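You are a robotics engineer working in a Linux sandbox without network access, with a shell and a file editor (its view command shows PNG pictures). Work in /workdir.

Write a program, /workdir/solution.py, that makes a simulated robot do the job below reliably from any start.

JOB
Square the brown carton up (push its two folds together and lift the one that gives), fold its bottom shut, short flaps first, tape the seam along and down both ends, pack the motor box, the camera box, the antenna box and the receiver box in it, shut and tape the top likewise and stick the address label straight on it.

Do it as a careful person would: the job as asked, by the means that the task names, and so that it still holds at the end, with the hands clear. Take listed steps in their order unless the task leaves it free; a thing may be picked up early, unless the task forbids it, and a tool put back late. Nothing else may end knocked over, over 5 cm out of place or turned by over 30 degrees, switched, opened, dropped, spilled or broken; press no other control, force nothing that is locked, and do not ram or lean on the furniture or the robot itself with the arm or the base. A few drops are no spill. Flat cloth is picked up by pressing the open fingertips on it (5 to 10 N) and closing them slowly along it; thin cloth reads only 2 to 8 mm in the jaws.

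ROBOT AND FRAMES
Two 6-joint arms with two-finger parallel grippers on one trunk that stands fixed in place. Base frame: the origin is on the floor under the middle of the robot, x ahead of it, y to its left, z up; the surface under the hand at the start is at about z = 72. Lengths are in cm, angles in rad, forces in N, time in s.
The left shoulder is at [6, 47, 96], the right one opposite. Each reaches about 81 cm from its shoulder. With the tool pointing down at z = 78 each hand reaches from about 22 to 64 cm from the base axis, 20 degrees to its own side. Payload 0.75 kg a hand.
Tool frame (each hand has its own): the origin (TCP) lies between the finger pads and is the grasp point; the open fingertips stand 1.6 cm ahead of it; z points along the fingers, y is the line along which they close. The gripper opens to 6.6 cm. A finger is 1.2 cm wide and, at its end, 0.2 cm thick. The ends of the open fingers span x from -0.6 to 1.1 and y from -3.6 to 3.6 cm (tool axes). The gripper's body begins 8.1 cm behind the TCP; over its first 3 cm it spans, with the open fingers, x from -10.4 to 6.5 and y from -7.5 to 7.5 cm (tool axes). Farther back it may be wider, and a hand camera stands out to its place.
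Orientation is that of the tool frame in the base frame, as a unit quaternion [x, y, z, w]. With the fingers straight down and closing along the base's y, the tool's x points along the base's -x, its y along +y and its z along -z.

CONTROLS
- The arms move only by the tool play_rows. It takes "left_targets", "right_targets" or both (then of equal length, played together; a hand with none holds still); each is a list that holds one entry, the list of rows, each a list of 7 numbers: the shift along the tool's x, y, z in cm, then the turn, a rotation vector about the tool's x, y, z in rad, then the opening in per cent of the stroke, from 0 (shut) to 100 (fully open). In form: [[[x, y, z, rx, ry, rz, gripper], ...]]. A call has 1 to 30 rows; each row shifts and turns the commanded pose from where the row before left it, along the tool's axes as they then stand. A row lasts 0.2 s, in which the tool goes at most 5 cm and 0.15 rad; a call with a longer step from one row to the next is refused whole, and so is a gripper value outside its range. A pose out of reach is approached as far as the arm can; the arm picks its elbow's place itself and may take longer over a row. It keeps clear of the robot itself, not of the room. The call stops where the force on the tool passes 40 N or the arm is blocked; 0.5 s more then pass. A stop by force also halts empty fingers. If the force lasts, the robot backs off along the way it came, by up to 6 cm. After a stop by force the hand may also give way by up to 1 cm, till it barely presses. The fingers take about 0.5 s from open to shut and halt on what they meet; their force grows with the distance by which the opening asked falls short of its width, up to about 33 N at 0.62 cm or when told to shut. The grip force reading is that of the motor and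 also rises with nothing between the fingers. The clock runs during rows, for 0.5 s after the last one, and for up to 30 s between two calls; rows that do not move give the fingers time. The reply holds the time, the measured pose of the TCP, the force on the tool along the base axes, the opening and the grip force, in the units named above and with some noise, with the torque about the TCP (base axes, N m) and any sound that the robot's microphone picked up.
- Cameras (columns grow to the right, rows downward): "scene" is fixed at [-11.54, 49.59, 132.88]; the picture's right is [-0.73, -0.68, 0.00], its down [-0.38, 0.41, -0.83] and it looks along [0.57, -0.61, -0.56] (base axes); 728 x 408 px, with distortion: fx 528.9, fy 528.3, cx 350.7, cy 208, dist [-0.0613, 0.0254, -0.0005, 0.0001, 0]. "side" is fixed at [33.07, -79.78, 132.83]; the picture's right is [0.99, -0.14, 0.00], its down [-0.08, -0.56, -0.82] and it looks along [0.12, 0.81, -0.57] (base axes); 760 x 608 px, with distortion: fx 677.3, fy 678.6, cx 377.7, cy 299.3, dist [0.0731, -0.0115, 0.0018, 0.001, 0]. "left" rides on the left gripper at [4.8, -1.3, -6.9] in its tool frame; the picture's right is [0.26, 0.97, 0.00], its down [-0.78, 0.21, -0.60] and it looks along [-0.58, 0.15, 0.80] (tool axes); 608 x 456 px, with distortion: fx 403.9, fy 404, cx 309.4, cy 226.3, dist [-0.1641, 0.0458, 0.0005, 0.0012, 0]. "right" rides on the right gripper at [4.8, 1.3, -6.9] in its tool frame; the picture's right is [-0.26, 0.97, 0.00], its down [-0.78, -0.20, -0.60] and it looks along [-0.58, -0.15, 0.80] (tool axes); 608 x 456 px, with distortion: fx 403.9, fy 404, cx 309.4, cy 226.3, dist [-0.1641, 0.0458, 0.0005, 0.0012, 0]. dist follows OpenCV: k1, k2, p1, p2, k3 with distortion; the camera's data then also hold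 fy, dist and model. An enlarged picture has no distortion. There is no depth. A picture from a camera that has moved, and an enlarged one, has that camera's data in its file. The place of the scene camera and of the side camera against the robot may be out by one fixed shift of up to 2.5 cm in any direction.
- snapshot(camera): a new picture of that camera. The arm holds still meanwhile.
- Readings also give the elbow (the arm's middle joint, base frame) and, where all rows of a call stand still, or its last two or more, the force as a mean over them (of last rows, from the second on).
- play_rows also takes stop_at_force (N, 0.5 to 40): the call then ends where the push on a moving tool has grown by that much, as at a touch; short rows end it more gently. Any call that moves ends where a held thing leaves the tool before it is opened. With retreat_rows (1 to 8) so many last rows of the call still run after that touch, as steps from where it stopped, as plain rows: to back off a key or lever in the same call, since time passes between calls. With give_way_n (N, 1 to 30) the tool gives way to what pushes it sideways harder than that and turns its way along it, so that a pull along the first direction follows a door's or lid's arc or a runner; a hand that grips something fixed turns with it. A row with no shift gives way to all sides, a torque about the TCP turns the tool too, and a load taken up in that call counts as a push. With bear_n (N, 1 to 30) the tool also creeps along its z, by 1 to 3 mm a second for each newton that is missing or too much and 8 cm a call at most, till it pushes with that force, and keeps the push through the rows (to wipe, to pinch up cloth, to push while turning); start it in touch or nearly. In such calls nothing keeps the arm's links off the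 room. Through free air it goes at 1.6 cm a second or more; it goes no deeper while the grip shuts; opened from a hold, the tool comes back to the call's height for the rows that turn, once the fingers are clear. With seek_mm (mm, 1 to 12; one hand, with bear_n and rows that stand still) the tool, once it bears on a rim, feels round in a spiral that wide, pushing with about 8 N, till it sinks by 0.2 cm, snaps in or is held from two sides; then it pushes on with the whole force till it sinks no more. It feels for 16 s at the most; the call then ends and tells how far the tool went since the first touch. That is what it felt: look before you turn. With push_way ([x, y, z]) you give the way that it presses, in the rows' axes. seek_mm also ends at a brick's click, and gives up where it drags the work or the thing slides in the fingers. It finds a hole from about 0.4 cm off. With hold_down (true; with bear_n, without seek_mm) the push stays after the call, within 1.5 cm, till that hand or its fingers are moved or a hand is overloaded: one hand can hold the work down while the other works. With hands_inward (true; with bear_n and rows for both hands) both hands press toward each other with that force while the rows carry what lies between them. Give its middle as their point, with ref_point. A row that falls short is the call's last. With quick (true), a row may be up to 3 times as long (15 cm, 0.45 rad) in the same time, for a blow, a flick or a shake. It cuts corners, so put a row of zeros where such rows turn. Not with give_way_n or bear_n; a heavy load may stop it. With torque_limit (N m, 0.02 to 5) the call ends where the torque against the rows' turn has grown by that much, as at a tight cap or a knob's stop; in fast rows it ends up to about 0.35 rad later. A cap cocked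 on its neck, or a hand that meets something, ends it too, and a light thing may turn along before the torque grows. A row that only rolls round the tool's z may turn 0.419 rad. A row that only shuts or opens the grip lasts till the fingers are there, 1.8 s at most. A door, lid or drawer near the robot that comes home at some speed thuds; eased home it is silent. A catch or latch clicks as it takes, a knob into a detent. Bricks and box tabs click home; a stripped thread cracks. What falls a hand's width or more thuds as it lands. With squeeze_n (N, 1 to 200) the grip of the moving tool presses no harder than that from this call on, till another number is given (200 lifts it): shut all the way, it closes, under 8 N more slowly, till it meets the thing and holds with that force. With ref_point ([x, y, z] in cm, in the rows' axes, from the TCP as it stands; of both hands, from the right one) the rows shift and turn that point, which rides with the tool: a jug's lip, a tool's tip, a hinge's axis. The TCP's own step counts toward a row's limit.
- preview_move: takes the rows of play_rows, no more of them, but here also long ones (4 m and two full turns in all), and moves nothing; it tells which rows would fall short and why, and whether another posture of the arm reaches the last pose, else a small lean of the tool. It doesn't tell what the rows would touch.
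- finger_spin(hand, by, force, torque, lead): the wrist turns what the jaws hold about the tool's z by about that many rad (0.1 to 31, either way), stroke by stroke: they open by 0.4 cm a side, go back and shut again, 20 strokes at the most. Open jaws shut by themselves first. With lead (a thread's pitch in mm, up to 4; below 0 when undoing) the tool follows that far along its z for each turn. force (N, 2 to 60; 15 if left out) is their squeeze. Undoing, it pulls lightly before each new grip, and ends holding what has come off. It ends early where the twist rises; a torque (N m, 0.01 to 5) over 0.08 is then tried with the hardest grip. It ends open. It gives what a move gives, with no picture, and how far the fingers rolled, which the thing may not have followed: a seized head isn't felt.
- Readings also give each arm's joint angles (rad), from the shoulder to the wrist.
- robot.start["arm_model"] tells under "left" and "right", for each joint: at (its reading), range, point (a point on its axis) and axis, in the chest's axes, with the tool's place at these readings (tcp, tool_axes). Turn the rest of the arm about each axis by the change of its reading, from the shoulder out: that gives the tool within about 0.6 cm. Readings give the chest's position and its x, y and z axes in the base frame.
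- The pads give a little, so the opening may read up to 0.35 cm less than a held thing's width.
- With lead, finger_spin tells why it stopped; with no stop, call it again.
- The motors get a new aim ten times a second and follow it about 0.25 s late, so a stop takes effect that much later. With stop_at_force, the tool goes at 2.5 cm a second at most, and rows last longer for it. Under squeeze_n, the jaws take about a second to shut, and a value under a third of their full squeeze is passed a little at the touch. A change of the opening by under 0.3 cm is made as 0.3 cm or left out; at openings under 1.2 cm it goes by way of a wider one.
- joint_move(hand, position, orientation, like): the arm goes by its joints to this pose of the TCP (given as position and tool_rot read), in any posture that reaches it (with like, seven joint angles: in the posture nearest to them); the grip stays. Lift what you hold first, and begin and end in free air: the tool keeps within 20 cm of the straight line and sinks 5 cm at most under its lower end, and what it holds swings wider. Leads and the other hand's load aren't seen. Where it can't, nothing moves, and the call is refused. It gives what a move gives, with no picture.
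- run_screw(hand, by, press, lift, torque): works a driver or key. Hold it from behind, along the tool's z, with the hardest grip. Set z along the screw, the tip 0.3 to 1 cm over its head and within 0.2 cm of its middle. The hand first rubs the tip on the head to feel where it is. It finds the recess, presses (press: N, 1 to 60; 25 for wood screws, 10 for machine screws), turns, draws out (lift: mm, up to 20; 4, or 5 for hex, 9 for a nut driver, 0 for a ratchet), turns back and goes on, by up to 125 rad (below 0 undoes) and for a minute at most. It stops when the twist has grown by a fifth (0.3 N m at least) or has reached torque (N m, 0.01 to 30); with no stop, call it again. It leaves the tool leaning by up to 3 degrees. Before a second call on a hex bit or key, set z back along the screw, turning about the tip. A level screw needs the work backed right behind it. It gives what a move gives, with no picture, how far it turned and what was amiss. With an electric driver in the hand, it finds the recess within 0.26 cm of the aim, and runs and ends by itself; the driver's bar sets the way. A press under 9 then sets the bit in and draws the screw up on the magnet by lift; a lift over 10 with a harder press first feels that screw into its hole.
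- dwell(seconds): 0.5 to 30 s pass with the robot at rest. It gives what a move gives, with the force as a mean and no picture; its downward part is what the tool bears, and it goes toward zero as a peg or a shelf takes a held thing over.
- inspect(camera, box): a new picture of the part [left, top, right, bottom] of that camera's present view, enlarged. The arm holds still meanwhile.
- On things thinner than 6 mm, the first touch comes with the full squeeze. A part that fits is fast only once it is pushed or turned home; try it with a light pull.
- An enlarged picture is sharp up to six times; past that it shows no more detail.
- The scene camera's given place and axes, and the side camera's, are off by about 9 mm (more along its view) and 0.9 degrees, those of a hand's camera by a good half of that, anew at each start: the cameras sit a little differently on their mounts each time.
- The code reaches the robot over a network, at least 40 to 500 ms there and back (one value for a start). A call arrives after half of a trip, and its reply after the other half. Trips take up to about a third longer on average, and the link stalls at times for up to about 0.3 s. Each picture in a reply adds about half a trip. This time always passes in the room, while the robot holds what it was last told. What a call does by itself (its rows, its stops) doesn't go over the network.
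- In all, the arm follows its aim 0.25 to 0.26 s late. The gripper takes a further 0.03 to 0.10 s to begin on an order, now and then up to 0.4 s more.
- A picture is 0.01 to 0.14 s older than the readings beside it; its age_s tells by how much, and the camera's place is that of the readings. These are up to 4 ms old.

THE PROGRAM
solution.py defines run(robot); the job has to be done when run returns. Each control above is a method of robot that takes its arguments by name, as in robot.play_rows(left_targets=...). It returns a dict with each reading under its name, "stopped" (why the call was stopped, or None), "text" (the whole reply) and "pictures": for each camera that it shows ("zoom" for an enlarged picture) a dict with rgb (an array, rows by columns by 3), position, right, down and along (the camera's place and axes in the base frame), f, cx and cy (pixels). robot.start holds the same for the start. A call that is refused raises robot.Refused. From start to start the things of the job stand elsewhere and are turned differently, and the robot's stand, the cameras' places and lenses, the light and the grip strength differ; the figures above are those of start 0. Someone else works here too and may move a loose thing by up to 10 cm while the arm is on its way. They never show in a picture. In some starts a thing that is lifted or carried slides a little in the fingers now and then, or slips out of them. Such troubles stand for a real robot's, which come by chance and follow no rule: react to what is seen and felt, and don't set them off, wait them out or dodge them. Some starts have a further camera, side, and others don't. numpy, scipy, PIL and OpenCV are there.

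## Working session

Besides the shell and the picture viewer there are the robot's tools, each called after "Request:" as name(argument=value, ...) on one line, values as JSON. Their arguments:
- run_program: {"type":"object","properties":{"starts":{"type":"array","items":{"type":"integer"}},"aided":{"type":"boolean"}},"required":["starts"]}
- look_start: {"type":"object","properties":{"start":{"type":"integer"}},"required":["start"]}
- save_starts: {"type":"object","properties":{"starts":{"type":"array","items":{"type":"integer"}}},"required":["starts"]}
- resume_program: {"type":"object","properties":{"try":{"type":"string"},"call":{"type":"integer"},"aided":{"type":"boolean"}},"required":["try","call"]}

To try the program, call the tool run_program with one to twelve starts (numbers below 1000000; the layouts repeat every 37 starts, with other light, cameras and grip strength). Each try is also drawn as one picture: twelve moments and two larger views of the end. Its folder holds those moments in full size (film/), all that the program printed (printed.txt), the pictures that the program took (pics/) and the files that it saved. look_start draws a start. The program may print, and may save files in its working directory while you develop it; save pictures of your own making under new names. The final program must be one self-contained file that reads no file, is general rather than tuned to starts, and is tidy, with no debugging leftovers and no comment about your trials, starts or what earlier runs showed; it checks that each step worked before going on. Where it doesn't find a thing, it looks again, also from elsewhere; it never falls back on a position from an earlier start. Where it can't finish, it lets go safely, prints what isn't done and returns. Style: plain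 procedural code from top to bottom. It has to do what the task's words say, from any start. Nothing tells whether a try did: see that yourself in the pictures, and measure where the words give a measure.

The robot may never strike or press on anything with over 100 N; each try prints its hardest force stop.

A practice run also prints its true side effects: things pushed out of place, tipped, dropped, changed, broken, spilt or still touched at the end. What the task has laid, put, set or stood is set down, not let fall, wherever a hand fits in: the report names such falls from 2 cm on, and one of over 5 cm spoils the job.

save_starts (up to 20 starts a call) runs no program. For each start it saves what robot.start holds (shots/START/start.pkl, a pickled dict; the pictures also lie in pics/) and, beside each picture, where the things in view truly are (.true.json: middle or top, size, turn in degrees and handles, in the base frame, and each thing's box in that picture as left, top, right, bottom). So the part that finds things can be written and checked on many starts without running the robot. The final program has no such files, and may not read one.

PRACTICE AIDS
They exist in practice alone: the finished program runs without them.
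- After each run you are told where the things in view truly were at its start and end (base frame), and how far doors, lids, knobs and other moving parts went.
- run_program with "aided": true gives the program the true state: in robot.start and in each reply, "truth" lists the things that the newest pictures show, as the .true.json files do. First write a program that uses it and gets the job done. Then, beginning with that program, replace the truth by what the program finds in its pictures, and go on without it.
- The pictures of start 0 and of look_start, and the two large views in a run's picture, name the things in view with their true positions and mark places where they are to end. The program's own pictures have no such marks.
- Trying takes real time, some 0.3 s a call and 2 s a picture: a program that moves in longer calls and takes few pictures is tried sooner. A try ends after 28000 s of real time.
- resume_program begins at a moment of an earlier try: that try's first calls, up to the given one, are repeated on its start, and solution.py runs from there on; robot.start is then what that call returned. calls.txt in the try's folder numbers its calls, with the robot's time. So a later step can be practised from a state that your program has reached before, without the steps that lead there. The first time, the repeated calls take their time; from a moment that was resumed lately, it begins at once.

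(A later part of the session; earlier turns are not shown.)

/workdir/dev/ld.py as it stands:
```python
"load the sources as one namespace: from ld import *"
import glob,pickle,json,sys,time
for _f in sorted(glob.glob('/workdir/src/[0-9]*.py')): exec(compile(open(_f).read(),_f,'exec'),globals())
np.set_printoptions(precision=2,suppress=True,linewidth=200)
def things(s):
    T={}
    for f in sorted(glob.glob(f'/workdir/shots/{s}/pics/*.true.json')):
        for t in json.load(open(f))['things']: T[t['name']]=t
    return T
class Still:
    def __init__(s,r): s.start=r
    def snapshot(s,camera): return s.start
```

```bash
cd /workdir; cat dev/lib1.py | head -330; cat dev/b; cat dev/mock.py | head -80
```

```text
import numpy as np, cv2, json, pickle, re
from scipy.spatial.transform import Rotation as Rot
np.set_printoptions(precision=2,suppress=True,linewidth=200)
HANDS=('left','right')
S={}
A=lambda *a: np.array(a[0] if len(a)==1 else a,float)
Z=A(0,0,1)
def unit(v):
    v=np.asarray(v,float); return v/np.linalg.norm(v)
def frame(z,y):
    z=unit(z); y=np.asarray(y,float); y=unit(y-z*(y@z)); return np.column_stack([np.cross(y,z),y,z])
def rot(axis,deg): return Rot.from_rotvec(unit(axis)*np.radians(deg)).as_matrix()
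def rvec(R): return Rot.from_matrix(R).as_rotvec()
FRIC=A(0.001,0.0115,0.0095,0.004,0.0065,0.002)
KP=A(66,250,290,25,100,5)
def read_pose(h,r=None):
    r=r or S['r']; return A(r[h+'_position']),Rot.from_quat(r[h+'_tool_rot']).as_matrix()
def read_q(h,r=None):
    q=joints(h,r); p,R=read_pose(h,r); P,Q=fk(h,q); J=jac(h,q); J=J*A(1,1,1,20,20,20)[:,None]
    e=np.r_[p-P,20*rvec(R@Q.T)]
    return q+np.linalg.solve(J.T@J+4*np.eye(6),J.T@e)
def pose(h,r=None): return fk(h,read_q(h,r)+S['off'][h])
def init(robot,off=None):
    S['robot']=robot; S['r']=robot.start; S['T']={}; S['pics']=robot.start['pictures']
    S['off']=off or {h:np.zeros(6) for h in HANDS}
    S['log']=[]; S['fric']={h:FRIC.copy() for h in HANDS}; S['bias']={h:np.zeros(6) for h in HANDS}; S['dir']={h:np.zeros(6) for h in HANDS}
    S['sent']={}; S['q']={}; S['cmd']={}
    for h in HANDS: anchor(h)
    S['g']={h:min(100,robot.start[h+'_width']/6.6*100) for h in HANDS}
    note(robot.start)
def anchor(h):
    S['sent'][h]=read_pose(h); S['q'][h]=read_q(h)+S['off'][h]; S['cmd'][h]=fk(h,S['q'][h]); S['dir'][h]=np.zeros(6)
def note(r):
    for t in r.get('truth') or []: S['T'][t['name']]=t
def interp(a,b,v=3,w=0.12,n=None):
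    (p0,R0,g0),(p1,R1,g1)=a,b
    rv=rvec(R0.T@R1)
    n=n or int(max(np.linalg.norm(p1-p0)/v,np.linalg.norm(rv)/w))+1
    return [(p0+(p1-p0)*k/n,R0@Rot.from_rotvec(rv*k/n).as_matrix(),g1) for k in range(1,n+1)]
def steps(a,b,v,w): return len(interp(a,b,v,w))
class Unreachable(Exception): pass
def play(paths,learn=False,**opt):
    n=max(len(p) for p in paths.values()); Q={}
    for h,path in paths.items():
        q=S['q'][h]; Q[h]=[]
        for p,R,g in path+[path[-1]]*(n-len(path)):
            q=ik(h,p,R,q)
            if margin(q)<0: raise Unreachable(f'{h} {p} {R[:,2]} {q}')
            Q[h].append((q,g))
    return play_q(Q,learn,**opt)
def play_q(Q,learn=False,F=None,Fs=None,**opt):
    n=max(len(x) for x in Q.values()); i=0; again=0; F0=dict(S.setdefault('F',{h:np.zeros(3) for h in HANDS})); F={**F0,**(F or {})}
    for h in HANDS:
        if h not in Q and not opt: Q={**Q,h:[(S['q'][h],S['g'][h])]*n}; S['dir'][h]=np.zeros(6)
    while i<n:
        kw={}; m=min(30,n-i)
        for h in Q:
            rows=[]
            for j,(q,g) in enumerate(Q[h][i:i+30]):
                S['dir'][h]=np.clip(S['dir'][h]+(q-S['q'][h])/0.002,-1,1); S['q'][h]=q
                S['F'][h]=A(Fs[i+j][h]) if Fs and h in Fs[i+j] else F0[h]+(A(F[h])-F0[h])*(i+j+1)/n
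                p,R=fk(h,q-S['off'][h]+S['bias'][h]+S['fric'][h]*S['dir'][h]+jac_at(h,q,S.get('at',{}).get(h)).T@S['F'][h]/100/KP); p0,R0=S['sent'][h]
                d=R0.T@(p-p0); r=rvec(R0.T@R); k=min(1,4.9/max(np.linalg.norm(d),1e-6),0.148/max(np.linalg.norm(r),1e-6))
                rows.append([float(x) for x in list(k*d)+list(k*r)+[g]]); S['sent'][h]=(p0+R0@d*k,R0@Rot.from_rotvec(k*r).as_matrix())
            S['cmd'][h]=fk(h,q); S['g'][h]=g; kw[h+'_targets']=[rows]
        r=S['r']=S['robot'].play_rows(**kw,**opt)
        S['log'].append(dict(r={k:v for k,v in r.items() if k not in('pictures','text')},sent=dict(S['sent']),q=dict(S['q']),dir=dict(S['dir'])))
        for h in HANDS:
            for k in r:
                if k.startswith(h+' hand out of reach'): print('  SHORT',h,r[k]); anchor(h); return r
        note(r)
        if r['stopped']:
            print('  stopped:',r['stopped'])
            for h in HANDS: anchor(h)
            if 'held thing' in r['stopped'] and again<4:
                again+=1; i+=int(re.search(r'row (\d+)',r['stopped'])[1])-1; continue
            S['F']={h:np.zeros(3) for h in HANDS}
            return r
        i+=m
    if learn:
        for h in Q:
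            adapt(h,0.6)
    return r
def adapt(h,gain):
    d=S['dir'][h]; e=gain*lag(h)*(np.abs(d)>0.9)
    S['bias'][h]=np.clip(S['bias'][h]+0.65*e,-0.05,0.05); S['fric'][h]=np.clip(S['fric'][h]+0.35*e*d,0.4*FRIC,2*FRIC+0.006)
def lag(h): return S['q'][h]-read_q(h)-S['off'][h]
def settle(*hs,tol=0.15,n=3):
    for k in range(n):
        todo=[h for h in hs if np.linalg.norm(pose(h)[0]-S['cmd'][h][0])>tol or np.abs(lag(h)).max()>0.015]
        if not todo: return
        Q={}
        for h in todo:
            e=lag(h); d=S['dir'][h]
            adapt(h,0.8)
            S['dir'][h]=np.where(np.abs(e)>0.0015,np.sign(e),0.0); Q[h]=[(S['q'][h],S['g'][h])]
        play_q(Q)
def move(ways,v=3,w=0.11,**opt):
    "ways: hand -> list of (p,R,g) waypoints (None keeps); equal lengths are synchronised"
    cur={h:(*S['cmd'][h],S['g'][h]) for h in ways}; paths={h:[] for h in ways}
    for k in range(max(len(x) for x in ways.values())):
        nxt={}
        for h in ways:
            t=ways[h][min(k,len(ways[h])-1)]
            nxt[h]=tuple(c if x is None else (A(x) if j==0 else x) for j,(c,x) in enumerate(zip(cur[h],t)))
        n=max(steps(cur[h],nxt[h],v,w) for h in ways)
        for h in ways: paths[h]+=interp(cur[h],nxt[h],n=n)
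        cur=nxt
    return play(paths,**opt)
def jmove(goals,**opt):
    Q={}; tq={}
    for h,(p,R,g) in goals.items():
        tq[h]=ik(h,p,R)
        if margin(tq[h])<0: raise Unreachable(f'{h} {p} {R[:,2]} {tq[h]}')
    n=2
    while True:
        Q={h:[(S['q'][h]+(tq[h]-S['q'][h])*k/n,S['g'][h] if goals[h][2] is None else goals[h][2]) for k in range(n+1)] for h in goals}
        F=[[fk(h,q) for q,g in Q[h]] for h in goals]
        worst=max(max(np.linalg.norm(a[0]-b[0])/3.5,np.linalg.norm(rvec(a[1].T@b[1]))/0.11) for f in F for a,b in zip(f,f[1:]))
        if worst<=1: return play_q({h:Q[h][1:] for h in Q},**opt)
        n=int(n*worst)+1
def go(h,p=None,R=None,g=None,**opt): return move({h:[(p,R,g)]},**opt)
def shift(h,d,**opt): return go(h,S['cmd'][h][0]+A(d),**opt)
def hold(h,g=None,n=3,**opt):
    return play({h:[(*S['cmd'][h],S['g'][h] if g is None else g)]*n},**opt)
def wrench(h):
    J=jac(h,S['q'][h]); J[:3]/=100
    return -np.linalg.lstsq(J[:3].T/KP[:,None]/(FRIC[:,None]+0.002),lag(h)/(FRIC+0.002),rcond=None)[0]
def show(tag,*hs):
    r=S['r']
    for h in hs or HANDS:
        p,R=pose(h); c,C=S['cmd'][h]
        print(f"{tag} t={r['time_s']} {h[0]} p={p.round(1)} p-c={p-c} lag={(lag(h)*1000).round().astype(int)} F={A(r[h+'_contact_force']).round()} Fe={wrench(h).round(1)} w={r[h+'_width']}")
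def snap(cam):
    r=S['robot'].snapshot(camera=cam); note(r); return r['pictures'][cam]
def zoom(cam,P,half,pic=None):
    p=pic or S['pics'][cam]
    d=A(P)-p['position']; z=d@p['along']; u=p['cx']+p['f']*(d@p['right'])/z; v=p['cy']+p['f']*(d@p['down'])/z
    H,W=p['rgb'].shape[:2]; w=half*p['f']/z
    r=S['robot'].inspect(camera=cam,box=[max(0,u-w),max(0,v-w*H/W),min(W,u+w),min(H,v+w*H/W)]); note(r)
    return r['pictures']['zoom']
def angles():
    T=S['T']; ab={'left':'L','right':'R','front':'F','back':'B','bottom':'b','top':'t','wall':'W','flap':''}
    c=T.get('brown carton',{})
    print('   carton',c.get('centre'),c.get('yaw'),c.get('tilt'),' '.join(''.join(ab[w] for w in n.split()[2:])+'=%g'%t['now'] for n,t in sorted(T.items()) if 'now' in t and n.startswith('brown')))
def tipgo(tip,R): return A(tip)-1.6*R[:,2]
def look(cam='side'):
    snap(cam); angles()
SIDE={'left':-1.0,'right':1.0}
QLO=A(-3.054,-1.815,0.035,-3.054,-1.833,-3.054); QHI=A(3.054,1.222,3.107,3.054,2.199,3.054)
M0=A([[0,0,1],[0,1,0],[-1,0,0]])
def rx(a): c,s=np.cos(a),np.sin(a); return A([[1,0,0],[0,c,-s],[0,s,c]])
def ry(a): c,s=np.cos(a),np.sin(a); return A([[c,0,s],[0,1,0],[-s,0,c]])
def rz(a): c,s=np.cos(a),np.sin(a); return A([[c,-s,0],[s,c,0],[0,0,1]])
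L1,L2,L3,KINK=30.58,30.0,19.98,0.1962
def joints(h,r=None): return A((r or S['r'])[h+'_joint angles'])[[0,1,3,4,5,6]]
def chain(h,q):
    s=SIDE[h]; sh=A(6,-47*s,96); R1=rz(s*q[0])
    el=sh+R1@ry(q[1]+KINK)@A(0,0,L1); R3=R1@ry(q[1]+q[2]-np.pi/2)
    wr=el+L2*R3[:,0]; R4=R3@rx(s*q[3]); R6=R4@ry(q[4])@rx(s*q[5])
    return wr+L3*R6[:,0],R6@M0,[sh,sh,el,wr,wr,wr],[s*Z,R1[:,1],R1[:,1],s*R3[:,0],R4[:,1],s*R6[:,0]]
def fk(h,q): return chain(h,q)[:2]
def jac(h,q):
    p,R,pts,ax=chain(h,q)
    return np.column_stack([np.r_[np.cross(a,p-o),a] for o,a in zip(pts,ax)])
def ik(h,p,R,near=None):
    s=SIDE[h]; w=A(p)-L3*R[:,2]-A(6,-47*s,96); d=np.linalg.norm(w)
    if d>L1+L2-0.05 or d<8: return None
    az=np.arctan2(w[1],w[0]); rad=np.hypot(w[0],w[1])
    a=np.arctan2(rad,w[2])-np.arccos((L1**2+d*d-L2**2)/(2*L1*d))
    b=np.arctan2(L1*np.cos(a)-w[2],rad-L1*np.sin(a))
    W=(rz(az)@ry(b)).T@R@M0.T
    q5=np.arccos(np.clip(W[0,0],-1,1)); q4=np.arctan2(W[1,0],-W[2,0]); q6=np.arctan2(W[0,1],W[0,2])
    wrap=lambda x:(x+np.pi)%(2*np.pi)-np.pi
    sols=[A(s*az,a-KINK,b-a+KINK+np.pi/2,s*wrap(q4+k),f*q5,s*wrap(q6+k)) for k,f in ((0,1),(np.pi,-1))]
    if near is None: return sols[0]
    for q in sols: q[[3,5]]=near[[3,5]]+wrap(q[[3,5]]-near[[3,5]])
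    return min(sols,key=lambda q:np.abs(q-near).sum())
def margin(q): return -1 if q is None else float(np.minimum(q-QLO,QHI-q).min())
CAMP={'left':A(4.8,-1.3,-6.9),'right':A(4.8,1.3,-6.9)}
CAMA={'left':unit([-0.58,0.15,0.8]),'right':unit([-0.58,-0.15,0.8])}

OFF18={'left':np.radians([0.3,0,0.15,-0.88,-1.52,-1.3]),'right':np.radians([0,0.22,-0.56,-0.22,0.06,-1.08])}

MOUNT18={'left':A(0.6,-0.58,-0.68,0.32,1.34,-1.86),'right':A(-0.55,-0.12,0.53,0.03,-0.3,0)}
OFF18={'left':np.radians([0.31,0.01,0.15,-0.88,-1.52,-2.71]),'right':np.radians([-0.01,0.22,-0.56,-0.22,0.06,-1.08])}
def camR(p): return np.column_stack([p['right'],p['down'],p['along']])
def true_pic(h,p,r=None,mount=None):
    m=(mount or MOUNT18)[h]; p0,R0=read_pose(h,r); p1,R1=pose(h,r); p=dict(p)
    p['position']=p1+R1@(R0.T@(p['position']-p0)+m[:3]); R=R1@R0.T@camR(p)@Rot.from_rotvec(np.radians(m[3:])).as_matrix()
    p['right'],p['down'],p['along']=R.T; return p
def proj(P,p):
    d=(A(P)-p['position'])@camR(p); x=d[...,:2]/np.maximum(d[...,2:],1e-3); k=p.get('dist')
    if k is not None:
        r2=np.minimum((x**2).sum(-1,keepdims=True),4); xy=x[...,:1]*x[...,1:]
        x=x*(1+k[0]*r2+k[1]*r2**2)+2*xy*[k[2],k[3]]+(r2+2*x**2)*[k[3],k[2]]
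    return x*[p['f'],p.get('fy',p['f'])]+[p['cx'],p['cy']]
def ortho(p,o,ex,ey,w,h,s=20):
    i,j=np.meshgrid(np.arange(int(w*s))/s,np.arange(int(h*s))/s)
    q=proj(A(o)+i[...,None]*ex+j[...,None]*ey,p).astype('f4')
    return cv2.remap(p['rgb'],q[...,0],q[...,1],cv2.INTER_CUBIC)
def checkpoint(name):
    S['r']=S['robot'].dwell(seconds=0.5)
    pickle.dump({k:v for k,v in S.items() if k not in('robot','log')},open(f'ck_{name}.pkl','wb')); print('CHECKPOINT',name,S['r']['time_s'])
def restore(robot,path):
    S.update(pickle.load(open('/workdir/runs/'+path,'rb'))); S['robot']=robot; S['log']=[]
    if 'pics' not in S: S['pics']=pickle.load(open('/workdir/shots/18/start.pkl','rb'))['pictures']
def run(robot):
    try: main(robot)
    finally: pickle.dump(S['log'],open('log.pkl','wb'))
def gun(tag=''):
    t=S['T']['red tape gun']; print('  gun',tag,t['centre'],t['yaw'],t['tilt'],t['handles'],t['foot_top_z'])
def aim(h,tgt,al,d,y=(0,1,0),g=100):
    C=frame(CAMA[h],[0,1,0]); R=frame(al,y)@C.T
    return A(tgt)-unit(al)*d-R@CAMP[h],R,g
def rest(*a,**k): return S['robot'].dwell(*a,**k)
def carton():
    c=S['T']['brown carton']; a=np.radians(c['yaw']); u=A(np.cos(a),np.sin(a),0); o=A(c['centre']); o[2]=72
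    return o,u,np.cross(Z,u)
def wall(): return S['T']['brown carton left wall']['now']

def truth_box():
    T=S['T']; g=lambda n:A(T['brown carton'+n]['centre'])
    return g
def standing():
    T=S['T']; a=A(T['brown carton left wall']['centre']); b=A(T['brown carton right wall']['centre']); u=b-a; u[2]=0; u=unit(u)
    return (a+b)/2,u,np.cross(Z,u)
def both(lst,**k): return move({h:[x[h] for x in lst] for h in HANDS},**k)
def follow(pts,Fs=None,**k):
    "pts: list of {h:(p,R,g)}; Fs: list of {h:F}; one row each"
    Q={h:[] for h in pts[0]}
    for h in Q:
        q=S['q'][h]
        for i,x in enumerate(pts):
            q=ik(h,x[h][0],x[h][1],q)
            if margin(q)<0: raise Unreachable(f'{h} {x[h][0]} {x[h][1][:,2]} {q}')
            Q[h].append((q,x[h][2]))
    return play_q(Q,Fs=Fs,**k)
ROLLER=A(-0.5,-3.45,25.7)
def gunpose(P,u,lean,pitch=0):
    v=np.cross(Z,u); R=rot(v,lean)@frame(-Z,-u)
    return A(P)-R@ROLLER,R@ry(np.radians(pitch)),None
def say():
    t=S['r']['text']
    for l in t.split('\n'):
        if re.search('sound|heard|micro',l): print('   ',l[:200])
def news():
    k=S.setdefault('known',set())
    for n,t in S['T'].items():
        if n not in k and 'tape' in n and n!='red tape gun': print('   NEW',t)
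        k.add(n)

def jac_at(h,q,at=None):
    p,R,pts,ax=chain(h,q); p=p if at is None else p+R@at
    return np.column_stack([np.cross(a,p-o) for o,a in zip(pts,ax)])
def roller_truth(u):
    t=S['T']['red tape gun']; c=A(t['centre']); d=c-A(t['handles'][0]); v=np.cross(Z,u)
    lean=np.degrees(np.arctan2(-d@u,-d[2]))-10.6; R=rot(v,lean)
    return c+R@(-14.4*Z+5.05*u)+v*(d@v)*14.4/8.55,lean
def hear():
    rb=S['robot']
    if getattr(rb,'_wrapped',0): return
    class W:
        _wrapped=1
        def __getattr__(s,n):
            f=getattr(rb,n)
            if not callable(f): return f
            def g(**k):
                r=f(**k)
                for l in r.get('text','').split('\n'):
                    if l.startswith('heard'): print('   ',r['time_s'],l[:100])
                return r
            return g
    S['robot']=W()
def say(): pass
def box3():
    for n in [n for n in S['T'] if n.startswith('brown')]: S['T'][n]['old']=1
    snap('side'); snap('scene'); T=S['T']; g=lambda n:A(T['brown carton'+n]['centre'])
    old=[n for n in ('',' back wall',' left wall',' right wall') if 'old' in T['brown carton'+n]]
    M=(g('')+g(' back wall'))/2 if '' not in old and ' back wall' not in old else (g(' left wall')+g(' right wall'))/2
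    u=unit(g(' right wall')-M if ' right wall' not in old else M-g(' left wall')); w=unit(g(' back wall')-M if ' back wall' not in old else M-g(''))
    angles(); print('   M',M,'u',u,'w',w,'old',old); return M,u,w
def tips(M,n,half,gap=0,roll=0,t=40):
    out={}; az=np.degrees(np.arctan2(n[1],n[0]))
    for h in HANDS:
        s=SIDE[h]; a=np.radians(90+(0.2 if s<0 else 0.5)*(az-90)); d=s*A(np.cos(a),np.sin(a),0)
        z=d*np.cos(np.radians(t))-Z*np.sin(np.radians(t)); R=frame(z,np.cross(Z,d)); R=R if R[2,0]<0 else R@rz(np.pi)
        R=R@rz(np.radians(s*roll))
        out[h]=(tipgo(M-s*(half+0.3+gap)*n,R),R,0)
    return out
def azv(a): return A(np.cos(np.radians(a)),np.sin(np.radians(a)),0)
def squeeze(n,f): return {'left':-f*n,'right':f*n}
#!/bin/bash
# b lib exp
cd /workdir; cat "$@" > solution.py; python3 -c "import ast;ast.parse(open('solution.py').read())"; date +%H:%M:%S
#!/usr/bin/env python3
"kinematic dry run: mock.py START [ck.pkl]"
import sys,os,runpy,pickle,json,glob,copy,numpy as np
from scipy.spatial.transform import Rotation as Rot
sys.path.insert(0,'/workdir/dev'); import lib1 as L, geo
s=sys.argv[1]; os.chdir('/tmp')
class Refused(Exception): pass
class Robot:
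    Refused=Refused
    def __init__(s_):
        s_.start=pickle.load(open(f'/workdir/shots/{s}/start.pkl','rb'))
        s_.start['truth']=[t for f in glob.glob(f'/workdir/shots/{s}/pics/*.true.json') for t in json.load(open(f))['things']]+[{"name": "red tape gun", "centre": [43.9,-42.8, 74.9], "size": [30.7, 12.5, 5.8], "yaw": 5.0, "tilt": 0, "handles": [[34.5, -43.2, 74.9]]}]
        s_.r={k:v for k,v in s_.start.items() if k not in('pictures','truth')}; s_.r['pictures']={}; s_.P={h:L.read_pose(h,s_.r) for h in L.HANDS}; s_.n=0
        if len(sys.argv)>2:
            c=pickle.load(open('/workdir/runs/'+sys.argv[2],'rb')); s_.r=c['r']; s_.P=dict(c['sent'])
    def play_rows(s_,**kw):
        r=s_.r=copy.deepcopy(s_.r); s_.n+=1; tr={h:[(L.joints(h,r),r[h+'_width'])] for h in L.HANDS}
        for h in L.HANDS:
            rows=kw.get(h+'_targets')
            if not rows: continue
            p,R=s_.P[h]; q=L.joints(h,r); assert len(rows[0])<=30
            for x in rows[0]:
                x=np.array(x); assert np.linalg.norm(x[:3])<=5 and (np.linalg.norm(x[3:6])<=0.15 or np.linalg.norm(x[3:5])<1e-6 and abs(x[5])<0.419),x
                p=p+R@x[:3]; R=R@Rot.from_rotvec(x[3:6]).as_matrix(); q2=L.ik(h,p,R,q)
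                if q2 is None: print('MOCK: out of reach',h,p); continue
                if np.abs(q2-q).max()>0.35: print('MOCK: joint jump',h,q,q2)
                q=q2; tr[h].append((q,x[6]*.066))
            s_.P[h]=(p,R); r[h+'_position']=list(p); r[h+'_tool_rot']=list(Rot.from_matrix(R).as_quat()); r[h+'_joint angles']=list(np.insert(q,2,0)); r[h+'_width']=x[6]*.066
            n=len(rows[0])
        worst=[99,99,99]
        for i in range(1,n+1):
            C={h:geo.cloud(h,*tr[h][min(i,len(tr[h])-1)],extra=geo.gun_cloud() if h=='right' and os.environ.get('GUN') else None) for h in L.HANDS}; X=np.vstack(list(C.values()))
            worst=np.minimum(worst,[geo.gap(*C.values()),X[:,2].min()-72,(np.hypot(np.maximum(X[:,0]-20,0),np.maximum(X[:,2]-83,0))).min()])
        if worst[0]<2.5 or worst[1]<0.3 or worst[2]<1.5 or os.environ.get('ALL'): print('MOCK: call',s_.n,'arms/table/platform',worst.round(1))
        r['time_s']=round(r['time_s']+0.2*n+0.6,1); return r
    def snapshot(s_,camera): return dict(s_.r,truth=s_.fake(),pictures={camera:s_.start['pictures'][camera]})
    def inspect(s_,camera,box): return dict(s_.r,pictures={'zoom':s_.start['pictures'][camera]})
    def fake(s_):
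        f=os.environ.get('FAKE'); s_.k=getattr(s_,'k',-1)+1
        return runpy.run_path(f)['fake'](s_) if f else []
    def dwell(s_,seconds): return s_.r
R=Robot(); runpy.run_path('/workdir/solution.py')['run'](R); print('MOCK OK',R.n,'calls',R.r['time_s'],'s')
```

```bash
cd /workdir; for e in e13 e18 e21 e22 e23 e26 e29 e31; do echo "#### $e"; cat dev/$e.py; done
```

```text
#### e13
def main(robot):
    restore(robot,'020_start18/ck_rest.pkl')
    o,u,v=carton(); th=wall()
    t=np.radians(28); RR=frame(-u*np.sin(t)-Z*np.cos(t),-u); w=3.6; g=w/6.6*100
    tcp=lambda tip: tip-1.6*RR[:,2]+w/2*RR[:,1]
    def arc(x,out=0,down=1.0):
        x=np.radians(x); return tcp(o+11*u+0.4*Z+14.9*(np.cos(x)*u+np.sin(x)*Z)+out*u-down*Z)
    jmove({'right':(arc(th,2.5)+5*Z,RR,g)},learn=True); go('right',arc(th,2,0.7),learn=True); show('pre','right'); look()
    last=th
    for x in (60,88):
        move({'right':[(arc(y,-0.8,0.7),None,None) for y in np.linspace(last,x,5)[1:]]},v=1); last=x; show('th%d'%x,'right'); look()
    go('right',arc(88,-0.8,2.4),v=0.5); show('press','right'); look()
    checkpoint('sq')
    shift('left',-6*u+14*Z); look()
    for x in (105,120,135,150):
        move({'right':[(arc(y,np.interp(y,[88,120],[-0.8,1]),np.interp(y,[88,120,150],[2.4,1.8,1.2])),None,None) for y in np.linspace(last,x,5)[1:]]},v=1); last=x; show('th%d'%x,'right'); look()
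    checkpoint('over')
    for x in (120,90):
        move({'right':[(arc(y,1+(150-y)/30,1.2-(150-y)/40),None,None) for y in np.linspace(last,x,5)[1:]]},v=1); last=x; show('th%d'%x,'right'); look()
    shift('right',5*u+2*Z,v=1); look(); shift('right',5*u+4*Z); look()
    checkpoint('free')
#### e18
def hands(M,u,phi,t,gap=0,off=0.0,g=80):
    out={}
    for h in HANDS:
        s=SIDE[h]; Q=rot(u,phi); e=Q@Z; d=Q@np.cross(Z,u); a=np.radians(t)
        R=frame(-s*u*np.cos(a)-e*np.sin(a),-s*d)
        out[h]=(tipgo(M+s*(11.37+gap)*u+off*e,R),R,100 if s>0 else 0)
    return out
def run_(lst,**k): return move({h:[x[h] for x in lst] for h in HANDS},**k)
def main(robot):
    restore(robot,'022_start18/ck_free.pkl')
    o,u,v=carton(); M=o+7.85*Z; f=5; off=0.8
    jmove(hands(M+10*Z,u,0,30,4),learn=True); run_([hands(M,u,0,10,2,off)],learn=True); settle(*HANDS)
    run_([hands(M,u,0,10,0.4,off)],v=0.5); run_([hands(M,u,0,10,0.4,off)]*4,F={'left':f*u,'right':-f*u}); show('clamp'); look()
    run_([hands(M+8*Z,u,0,10,0.4,off)],v=1.5); show('lift'); look()
    M2=A(38,-4,84.6); u2=A(0,-1,0)
    for k0,k1 in ((0,0.5),(0.5,1)):
        run_([hands((M+8*Z)*(1-k)+(M2+3.3*Z)*k,unit(u*(1-k)+u2*k),-90*k,10-10*k,0.4,off) for k in np.linspace(k0,k1,6)[1:]],v=1.5,w=0.08,F={'left':f*u2,'right':-f*u2}); show('turn'); look()
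    run_([hands(M2,u2,-90,0,0.4,off)],v=0.7); show('down'); look()
    run_([hands(M2,u2,-90,0,0.4,off)]*3,F={h:np.zeros(3) for h in HANDS}); run_([hands(M2,u2,-90,0,4,off),hands(M2+16*Z,u2,-90,0,5,off)]); look()
    for n,t in S['T'].items():
        pass
    checkpoint('stood')
#### e21
def main(robot):
    restore(robot,'028_start18/ck_stood.pkl')
    M,u,v=standing(); b=np.radians(25); R=frame(v*np.sin(b)-Z*np.cos(b),-u); r=4.8
    def at(th,gap=0,up=0):
        out={}; F={}; x=np.radians(th)
        inside=r*np.sin(x)-(0.3+gap)*np.cos(x); w=np.clip(inside+np.interp(th,[100,125],[1.6,0.3]),1.2,6.6) if th>90 else 6.6
        for h in HANDS:
            s=SIDE[h]; f=Z*np.cos(x)-s*u*np.sin(x); n=s*u*np.cos(x)+Z*np.sin(x)
            tip=M+s*11.2*u+5.25*Z+r*f+(0.3+gap)*n+3.5*v+up*Z
            out[h]=(tipgo(tip+s*u*w/2,R),R,w/6.6*100)
            N=0.5*np.radians(0.425*max(th,0)+5.4)/r*100*(th>-5)*(gap==0)
            F[h]=-N*(n if th<90 else Z*np.sin(x))
        return out,F
    jmove(at(-20,2,2)[0],learn=True); both([at(-20,1)[0]],learn=True); settle(*HANDS); show('pre'); look()
    last=-20
    for th in (45,95,125,145,168):
        P,F=zip(*[at(x) for x in np.arange(last+5,th+1,5.)]); follow(P,F); show('at%d'%th); look(); last=th
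        if S['r']['stopped']: break
    checkpoint('pinched')
    both([{h:(None,None,70) for h in HANDS}]*3,F={h:np.zeros(3) for h in HANDS}); look()
    both([at(100,1)[0],at(60,3)[0]],v=1.5); look()
    both([at(60,3,8)[0]]); look()
    checkpoint('shorts')
#### e22
def main(robot):
    restore(robot,'032_start18/ck_pinched.pkl')
    M,u,v=standing(); F0={h:np.zeros(3) for h in HANDS}
    M2=A(38,-11,M[2]); dy=-105-np.degrees(np.arctan2(u[1],u[0])); c0={h:pose(h) for h in HANDS}
    def carry(k,up): 
        Q=rot(Z,dy*k); return {h:(M+(M2-M)*k+Q@(c0[h][0]-M)+up*Z,Q@c0[h][1],None) for h in HANDS}
    both([carry(0,0)],F=F0); both([carry(0,1)]+[carry(k,1) for k in (.25,.5,.75,1)],v=1); look(); both([carry(1,0)],v=0.5,learn=True); settle(*HANDS); show('set'); look()
    M,u,v=standing()
    both([{h:(S['cmd'][h][0]-SIDE[h]*1.5*u+1*Z,None,80) for h in HANDS}]*2); both([{h:(S['cmd'][h][0]+12*Z-5*v,None,80) for h in HANDS}],v=1.5); look()
    M,u,v=standing(); top=M+5.55*Z
    az=np.radians(50); d=v*np.sin(az)+u*np.cos(az); yl=v*np.cos(az)-u*np.sin(az)
    RL=frame(d-Z,-yl); RR=frame(-u-Z,v)
    if RL[2,0]>0: RL=frame(d-Z,yl)
    def left(tip): return (tipgo(tip-3.3*yl,RL),RL,100)
    def at(th,r=4.5,gap=0,up=0):
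        out={}; F={}; x=np.radians(th)
        for h in HANDS:
            s=SIDE[h]; f=Z*np.cos(x)-s*v*np.sin(x); n=s*v*np.cos(x)+Z*np.sin(x)
            tip=top+s*7.65*v+r*f+(0.3+gap)*n+up*Z
            out[h]=left(tip) if s<0 else (tipgo(tip,RR),RR,0)
            F[h]=-n*0.26*np.radians(0.425*max(th,0)+5.4)/r*100*(th>-5)
        return out,F
    x=at(-15,gap=2,up=7)[0]; both([{h:(S['cmd'][h][0]+SIDE[h]*8*u,None,None) for h in HANDS}]); jmove({h:(x[h][0]+SIDE[h]*8*u,*x[h][1:]) for h in HANDS}); both([x],learn=True); both([at(-15,gap=1.5)[0]],learn=True); settle(*HANDS); show('pre'); look()
    last=-20
    for th in (45,90):
        P,F=zip(*[at(x) for x in np.arange(last+5,th+1,5.)]); follow(P,F); show('at%d'%th); look(); last=th
    checkpoint('longs')
    both([{'left':left(top-3*v+0.9*Z),'right':(S['cmd']['right'][0]+3*u,None,None)}],v=1); look()
    move({'left':[left(top+2.1*v+0.9*Z),left(top+2.1*v+0.2*Z)]},v=0.7,F={'left':-8*Z}); show('over'); look()
    shift('right',6*u+8*Z,F={'right':0*Z}); show('held'); look()
    checkpoint('held')
#### e23
def main(robot):
    restore(robot,'033_start18/ck_held.pkl')
    M,u,v=standing(); F0={h:np.zeros(3) for h in HANDS}
    shift('right',8*u+5*Z); go('left',pose('left')[0]+3*Z,F=F0,v=1); shift('left',8*Z-4*v); look()
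    M,u,v=standing(); top=M+5.75*Z; t=np.radians(26); R=frame(v*np.cos(t)-Z*np.sin(t),u)
    if R[2,0]<0: R=frame(R[:,2],-u)
    at=lambda a,z:(tipgo(top+2*u+a*v+(z+0.35)*Z,R),R,0)
    jmove({'left':at(4,9)},learn=True); settle('left'); snap('left')
    move({'left':[at(4,5),at(3.3,2.5)]},v=1); show('half','left'); look()
    move({'left':[at(2.7,0)]},v=0.7,F={'left':-8*Z}); show('down','left'); look(); snap('left')
    checkpoint('rail')
    gu=rot(Z,5)@A(1,0,0); gv=np.cross(Z,gu); c=A(43.9,-42.8,0)
    R=frame(-Z,gv); H=c-9.4*gu-1.6*gv
    jmove({'right':(H+90*Z,R,60)}); go('right',H+77*Z,R,60,learn=True); settle('right'); go('right',H+74.9*Z,R,60,learn=True); settle('right')
    hold('right',0,5)
    piv=H+24.8*gu+72.5*Z; d=H+74.9*Z-piv
    move({'right':[(piv+rot(gv,a)@d,None,None) for a in np.linspace(0,80,9)[1:]]},v=1.5); shift('right',5*Z,v=1)
    go('right',[40,-40,108],frame(-Z,(0,1,0)),v=2); R=frame(-Z,(0,1,0))
    go('right',None,rot(A(0,1,0),-18)@R,w=0.06); go('right',None,R,w=0.06); look(); gun(); show('hang')
    checkpoint('hang')
#### e26
def main(robot):
    restore(robot,'036_start18/ck_cut.pkl'); S['at']={'right':ROLLER}
    M,u,v=standing(); top=M+5.5*Z; F0={h:np.zeros(3) for h in HANDS}
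    def G(a,z,lean): return gunpose(top+a*u+z*Z,u,lean)
    def see(tag,cam='scene'):
        say(); zoom(cam,top+(11 if cam=='scene' else 0)*u,14); P,l=roller_truth(u); d=P-top; print(tag,'roller u %.2f v %.2f z %.2f lean %.0f'%(d@u,d@v,d[2],l),S['T']['brown carton']['centre'],A(S['r']['right_contact_force']).round(),S['r']['right_width'])
    move({'right':[G(15,4,30),G(2,3,22)]},learn=True); see('above','side')
    move({'right':[G(2,1.2,22)]},v=0.4,F={'right':-7*Z}); see('down','side')
    for a in (5,8,11.3): move({'right':[G(a,1.2,22+a)]},v=0.7); see('roll','side')
    for ph in (45,90):
        x=np.radians(ph); n=np.sin(x)*u+np.cos(x)*Z
        move({'right':[G(11.3+1.2*np.sin(x),1.2*np.cos(x),33+0.37*ph)]},v=0.7,w=0.05,F={'right':-6*n}); see('ph%d'%ph)
    for z in (-1.5,-3,-4.5,-6):
        move({'right':[G(12.5,z,66)]},v=0.5); see('z')
    checkpoint('tab')
    for lean in (50,40,30,20):
        a=np.radians(90-lean); out=max(0,-1.15*np.cos(a)+2.6*np.sin(a)-1.2)
        move({'right':[G(12.5+out,-6,lean)]},v=0.7,w=0.04,F={'right':-3*u}); see('lean%d'%lean)
    for a in (15,17,19,21,23): move({'right':[G(a,-6,30)]},v=0.7,F={'right':0*u}); see('off')
    checkpoint('cut')
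#### e29
def main(robot):
    restore(robot,'037_start18/ck_tab.pkl'); S['at']={'right':ROLLER}; hear()
    M,u,v=standing(); top=M+5.5*Z
    def G(a,z,lean): return gunpose(top+a*u+z*Z,u,lean)
    lever=np.cross(top+12*u-A(6,-47,96),u)[2]/100; print('lever',lever)
    def see(tag,cam='scene'):
        zoom(cam,top+11*u,14); P,l=roller_truth(u); d=P-top; print(tag,'roller u %.2f v %.2f z %.2f lean %.0f'%(d@u,d@v,d[2],l),S['T']['brown carton']['centre'])
    go('left',None,F={'left':-18*Z})
    for z in (0,-2,-4):
        move({'right':[G(16,z,72)]},v=1,w=0.06,F={'right':0*u})
        for a in np.arange(14,9.4,-0.35):
            r=move({'right':[G(a,z,72)]},v=0.5); print('%.1f'%a,(lag('right')*1000).round().astype(int),'%.1f N'%(lag('right')[0]*66/lever),r['right_width'])
            if 'rip' in r['text'].split('heard')[-1][:30] and 'heard' in r['text']: break
        see('z %g'%z)
    move({'right':[G(20,2,60)]},v=1); see('away'); see('away','side')
#### e31
def main(robot):
    restore(robot,'037_start18/ck_cut.pkl'); S['at']={}; hear(); F0={h:np.zeros(3) for h in HANDS}
    gu=rot(Z,5)@A(1,0,0); gv=np.cross(Z,gu); c=A(43.9,-42.8,0)
    R=frame(-Z,gv); H=c-9.4*gu-1.6*gv
    go('left',pose('left')[0]+4*Z,F={'left':0*Z},v=1); shift('left',A(0,22,6))
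    piv=H+24.8*gu+72.5*Z; d=H+74.9*Z-piv
    shift('right',10*Z); go('right',piv+rot(gv,88)@d+A(-5,0,7),R,learn=True); look(); gun()
    go('right',piv+rot(gv,88)@d+A(-5,0,2),R,v=1); look(); gun(); show('low','right')
    for a in (70,45,20,0):
        go('right',piv+rot(gv,a)@d*0.98+A(-5*a/88,0,0),v=1.5); look(); gun(); show('a%d'%a,'right')
    hold('right',70); shift('right',15*Z); look(); gun()
    checkpoint('gunback')
    for h in HANDS: S['bias'][h]*=0
    C=A(41,-10,86)
    for k,(half,goal) in enumerate(((11.37,135),(7.83,135),(11.37,90))):
        M,u,w=box3(); n=u if half>10 else w; n=n*np.sign(n[1]); n[2]=0; M[2]=86; a0=np.degrees(np.arctan2(n[1],n[0]))
        jmove(tips(M+9*Z,n,half,4),learn=True); both([tips(M,n,half,2.5)],learn=True); settle(*HANDS)
        both([tips(M,n,half)],v=0.6); both([tips(M,n,half)]*2,F=squeeze(n,4)); show('clamp')
        ks=np.linspace(0,1,int(abs(goal-a0)/4)+2)[1:]; ns=[azv(a0+(goal-a0)*x) for x in ks]
        follow([tips(M+(C-M)*x,n,half) for x,n in zip(ks,ns)],[squeeze(n,4) for n in ns]); n=ns[-1]; show('turned')
        both([tips(C,n,half,3)],v=1,F=F0); both([tips(C+9*Z,n,half,4)])
    M,u,w=box3(); checkpoint('turned')
    n=u*np.sign(u[1]); M[2]=80.8; half=11.37
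    jmove(tips(M+9*Z,n,half,4,-25),learn=True); both([tips(M,n,half,2.5,-25)],learn=True); settle(*HANDS)
    both([tips(M,n,half,0,-25)],v=0.6); both([tips(M,n,half,0,-25)]*2,F=squeeze(n,4)); show('clamp')
    both([tips(M+6*Z,n,half,0,-25)],v=1); box3()
    for r in (5,35,70): both([tips(M+6*Z,n,half,0,r)]); box3()
    both([tips(M+0.3*Z,n,half,0,50)],v=0.7); box3()
    both([tips(M+0.3*Z,n,half,3,50)],v=1,F=F0); both([tips(M+12*Z,n,half,5)]); box3()
    checkpoint('flipped')
```

View /workdir/start0/pics/000_side.png

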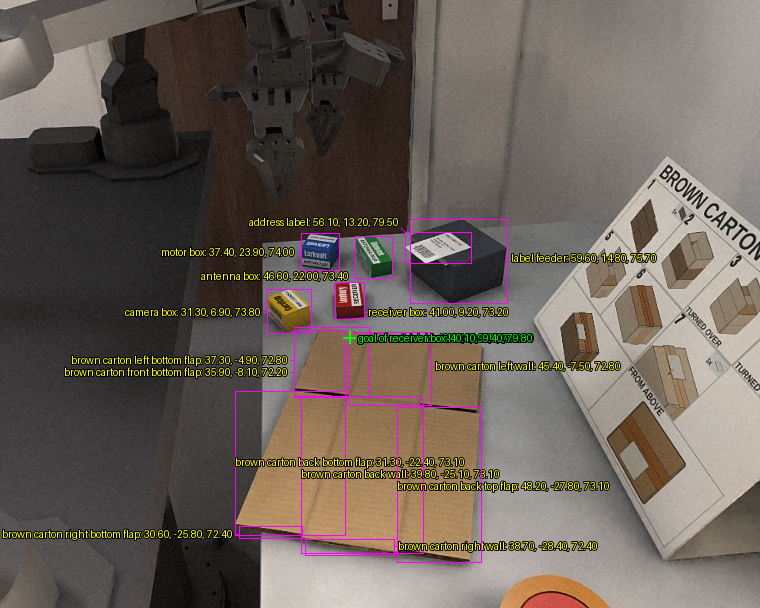

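```bash
cd /workdir; cat dev/lay.py; ls v | head -100; python3 - <<'E'
import sys; sys.path.insert(0,'dev')
from ld import *
T=things(18)
for n,t in T.items(): print(t)
E
```

```text
import sys,glob,json,pickle; sys.path.insert(0,'/workdir/dev')
from lib1 import *
def things(s):
    T={}
    for f in sorted(glob.glob(f'/workdir/shots/{s}/pics/*.true.json')):
        for t in json.load(open(f))['things']: T[t['name']]=t
    return T
if __name__=='__main__':
    k=3.2; ims=[]
    for s in range(37):
        T=things(s); st=pickle.load(open(f'shots/{s}/start.pkl','rb'))
        im=np.zeros((int(65*k),int(115*k),3),'u1')
        for c in ('scene','side','right','left'):
            if c not in st['pictures']: continue
            p=st['pictures'][c]; o=ortho(p,(80,50,72),A(0,-1,0),A(-1,0,0),115,65,k); m=(o.max(2)>55)|(im.max(2)==0); im[m]=o[m]
        P=lambda x:(int((50-x[1])*k),int((80-x[0])*k))
        for n,t in T.items():
            if 'size' in t and ('flap' not in n and 'wall' not in n and 'inside' not in n):
                a=np.radians(t['yaw']); u=A(np.cos(a),np.sin(a)); v=A(-u[1],u[0]); c=A(t['centre'][:2]); sx,sy=t['size'][:2]
                if n=='brown carton': c=c-7.5*u; sx,sy=37,25.3
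                cv2.polylines(im,[np.int32([P(c+i*u*sx/2+j*v*sy/2) for i,j in((1,1),(1,-1),(-1,-1),(-1,1))])],True,(0,255,0),1)
        cv2.circle(im,P((42,-10)),int(15*k),(255,0,255),1); cv2.line(im,P((25,50)),P((25,-65)),(0,255,255),1)
        cv2.putText(im,str(s),(3,15),0,0.6,(255,255,0),2); ims.append(im)
    ims+=[ims[0]*0]*3
    cv2.imwrite('v/a.jpg',np.vstack([np.hstack(ims[i:i+5]) for i in range(0,40,5)])[...,::-1])
    print([n for n in things(0)])
a.jpg
m_scene0.jpg
m_scene1.jpg
m_side0.jpg
m_side1.jpg
{'name': 'brown carton', 'centre': [41.5, -1.5, 72.2], 'size': [22.0, 10.1, 0.4], 'yaw': -90.0, 'tilt': 0, 'foot_top_z': [72.0, 72.3], 'box': [255, 324, 401, 402]}
{'name': 'motor box', 'centre': [36.5, 33.3, 74.0], 'size': [5.2, 5.2, 4.0], 'yaw': 87.0, 'tilt': 0, 'foot_top_z': [72.0, 76.0], 'box': [137, 490, 181, 573]}
{'name': 'brown carton inside', 'top': [37.0, -1.5, 79.8], 'size': [20.8, 13.8], 'yaw': -90.0}
{'name': 'camera box', 'centre': [29.5, 20.0, 73.8], 'size': [5.6, 4.4, 3.6], 'yaw': -96.0, 'tilt': 0, 'foot_top_z': [72.0, 75.6], 'box': [250, 453, 319, 528]}
{'name': 'antenna box', 'centre': [44.6, 27.9, 73.4], 'size': [9.2, 3.8, 2.8], 'yaw': 112.0, 'tilt': 0, 'foot_top_z': [72.0, 74.8], 'box': [116, 408, 179, 494]}
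{'name': 'receiver box', 'centre': [38.5, 18.8, 73.2], 'size': [6.6, 4.4, 2.4], 'yaw': -4.0, 'tilt': 0, 'foot_top_z': [72.0, 74.4], 'box': [205, 400, 274, 471]}
{'name': 'address label', 'centre': [51.8, 27.0, 79.5], 'size': [6.0, 9.0, 0.0], 'yaw': -90.0, 'tilt': 0, 'foot_top_z': [79.4, 79.6], 'box': [56, 357, 143, 422]}
{'name': 'brown carton left bottom flap', 'centre': [33.0, 2.0, 72.8], 'handles': [[30.0, -0.4, 72.9]], 'moves': 'turns', 'axis': [0.0, -1.0, 0.03], 'pivot': [36.8, 2.0, 72.8], 'now': 0.0, 'shut_open': [90.0, 0.0], 'box': [312, 324, 440, 434]}
{'name': 'label feeder', 'centre': [55.6, 27.0, 75.7], 'size': [12.0, 11.8, 7.5], 'yaw': -90.0, 'tilt': 0, 'foot_top_z': [72.0, 79.5], 'box': [44, 337, 159, 441]}
{'name': 'brown carton front bottom flap', 'centre': [32.6, -1.5, 72.2], 'handles': [[29.6, 2.1, 72.2]], 'moves': 'turns', 'axis': [0.0, 1.0, 0.0], 'pivot': [36.4, -1.5, 72.2], 'now': 0.0, 'shut_open': [90.0, 0.0], 'box': [315, 325, 477, 438]}
{'name': 'brown carton left wall', 'centre': [41.5, 2.0, 72.8], 'moves': 'turns', 'axis': [-1.0, 0.0, 0.0], 'pivot': [41.5, -5.5, 72.9], 'now': 2.0, 'shut_open': [90.0, 0.0], 'box': [257, 285, 396, 398]}
{'name': 'brown carton back bottom flap', 'centre': [32.6, -16.5, 73.1], 'handles': [[29.6, -20.0, 73.1]], 'moves': 'turns', 'axis': [0.0, -1.0, 0.0], 'pivot': [36.4, -16.5, 73.1], 'now': 0.0, 'shut_open': [90.0, 0.0], 'box': [400, 237, 548, 358]}
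{'name': 'brown carton back wall', 'centre': [41.5, -16.5, 73.1], 'moves': 'turns', 'axis': [-1.0, 0.0, 0.0], 'pivot': [41.5, -27.5, 72.9], 'now': 178.0, 'shut_open': [90.0, 0.0], 'box': [341, 201, 505, 326]}
{'name': 'brown carton left top flap', 'centre': [50.0, 2.0, 72.8], 'handles': [[53.0, 2.0, 72.8]], 'moves': 'turns', 'axis': [0.0, 1.0, -0.03], 'pivot': [46.2, 2.0, 72.8], 'now': 0.0, 'shut_open': [90.0, 0.0], 'box': [220, 257, 341, 351]}
{'name': 'brown carton front top flap', 'centre': [50.4, -1.5, 72.2], 'handles': [[53.4, -1.5, 72.2]], 'moves': 'turns', 'axis': [0.0, -1.0, 0.0], 'pivot': [46.6, -1.5, 72.2], 'now': 0.0, 'shut_open': [90.0, 0.0], 'box': [218, 256, 341, 351]}
{'name': 'brown carton back top flap', 'centre': [50.4, -16.5, 73.1], 'handles': [[53.4, -16.5, 73.1]], 'moves': 'turns', 'axis': [0.0, 1.0, 0.0], 'pivot': [46.6, -16.5, 73.1], 'now': 0.0, 'shut_open': [90.0, 0.0], 'box': [303, 179, 447, 282]}
```

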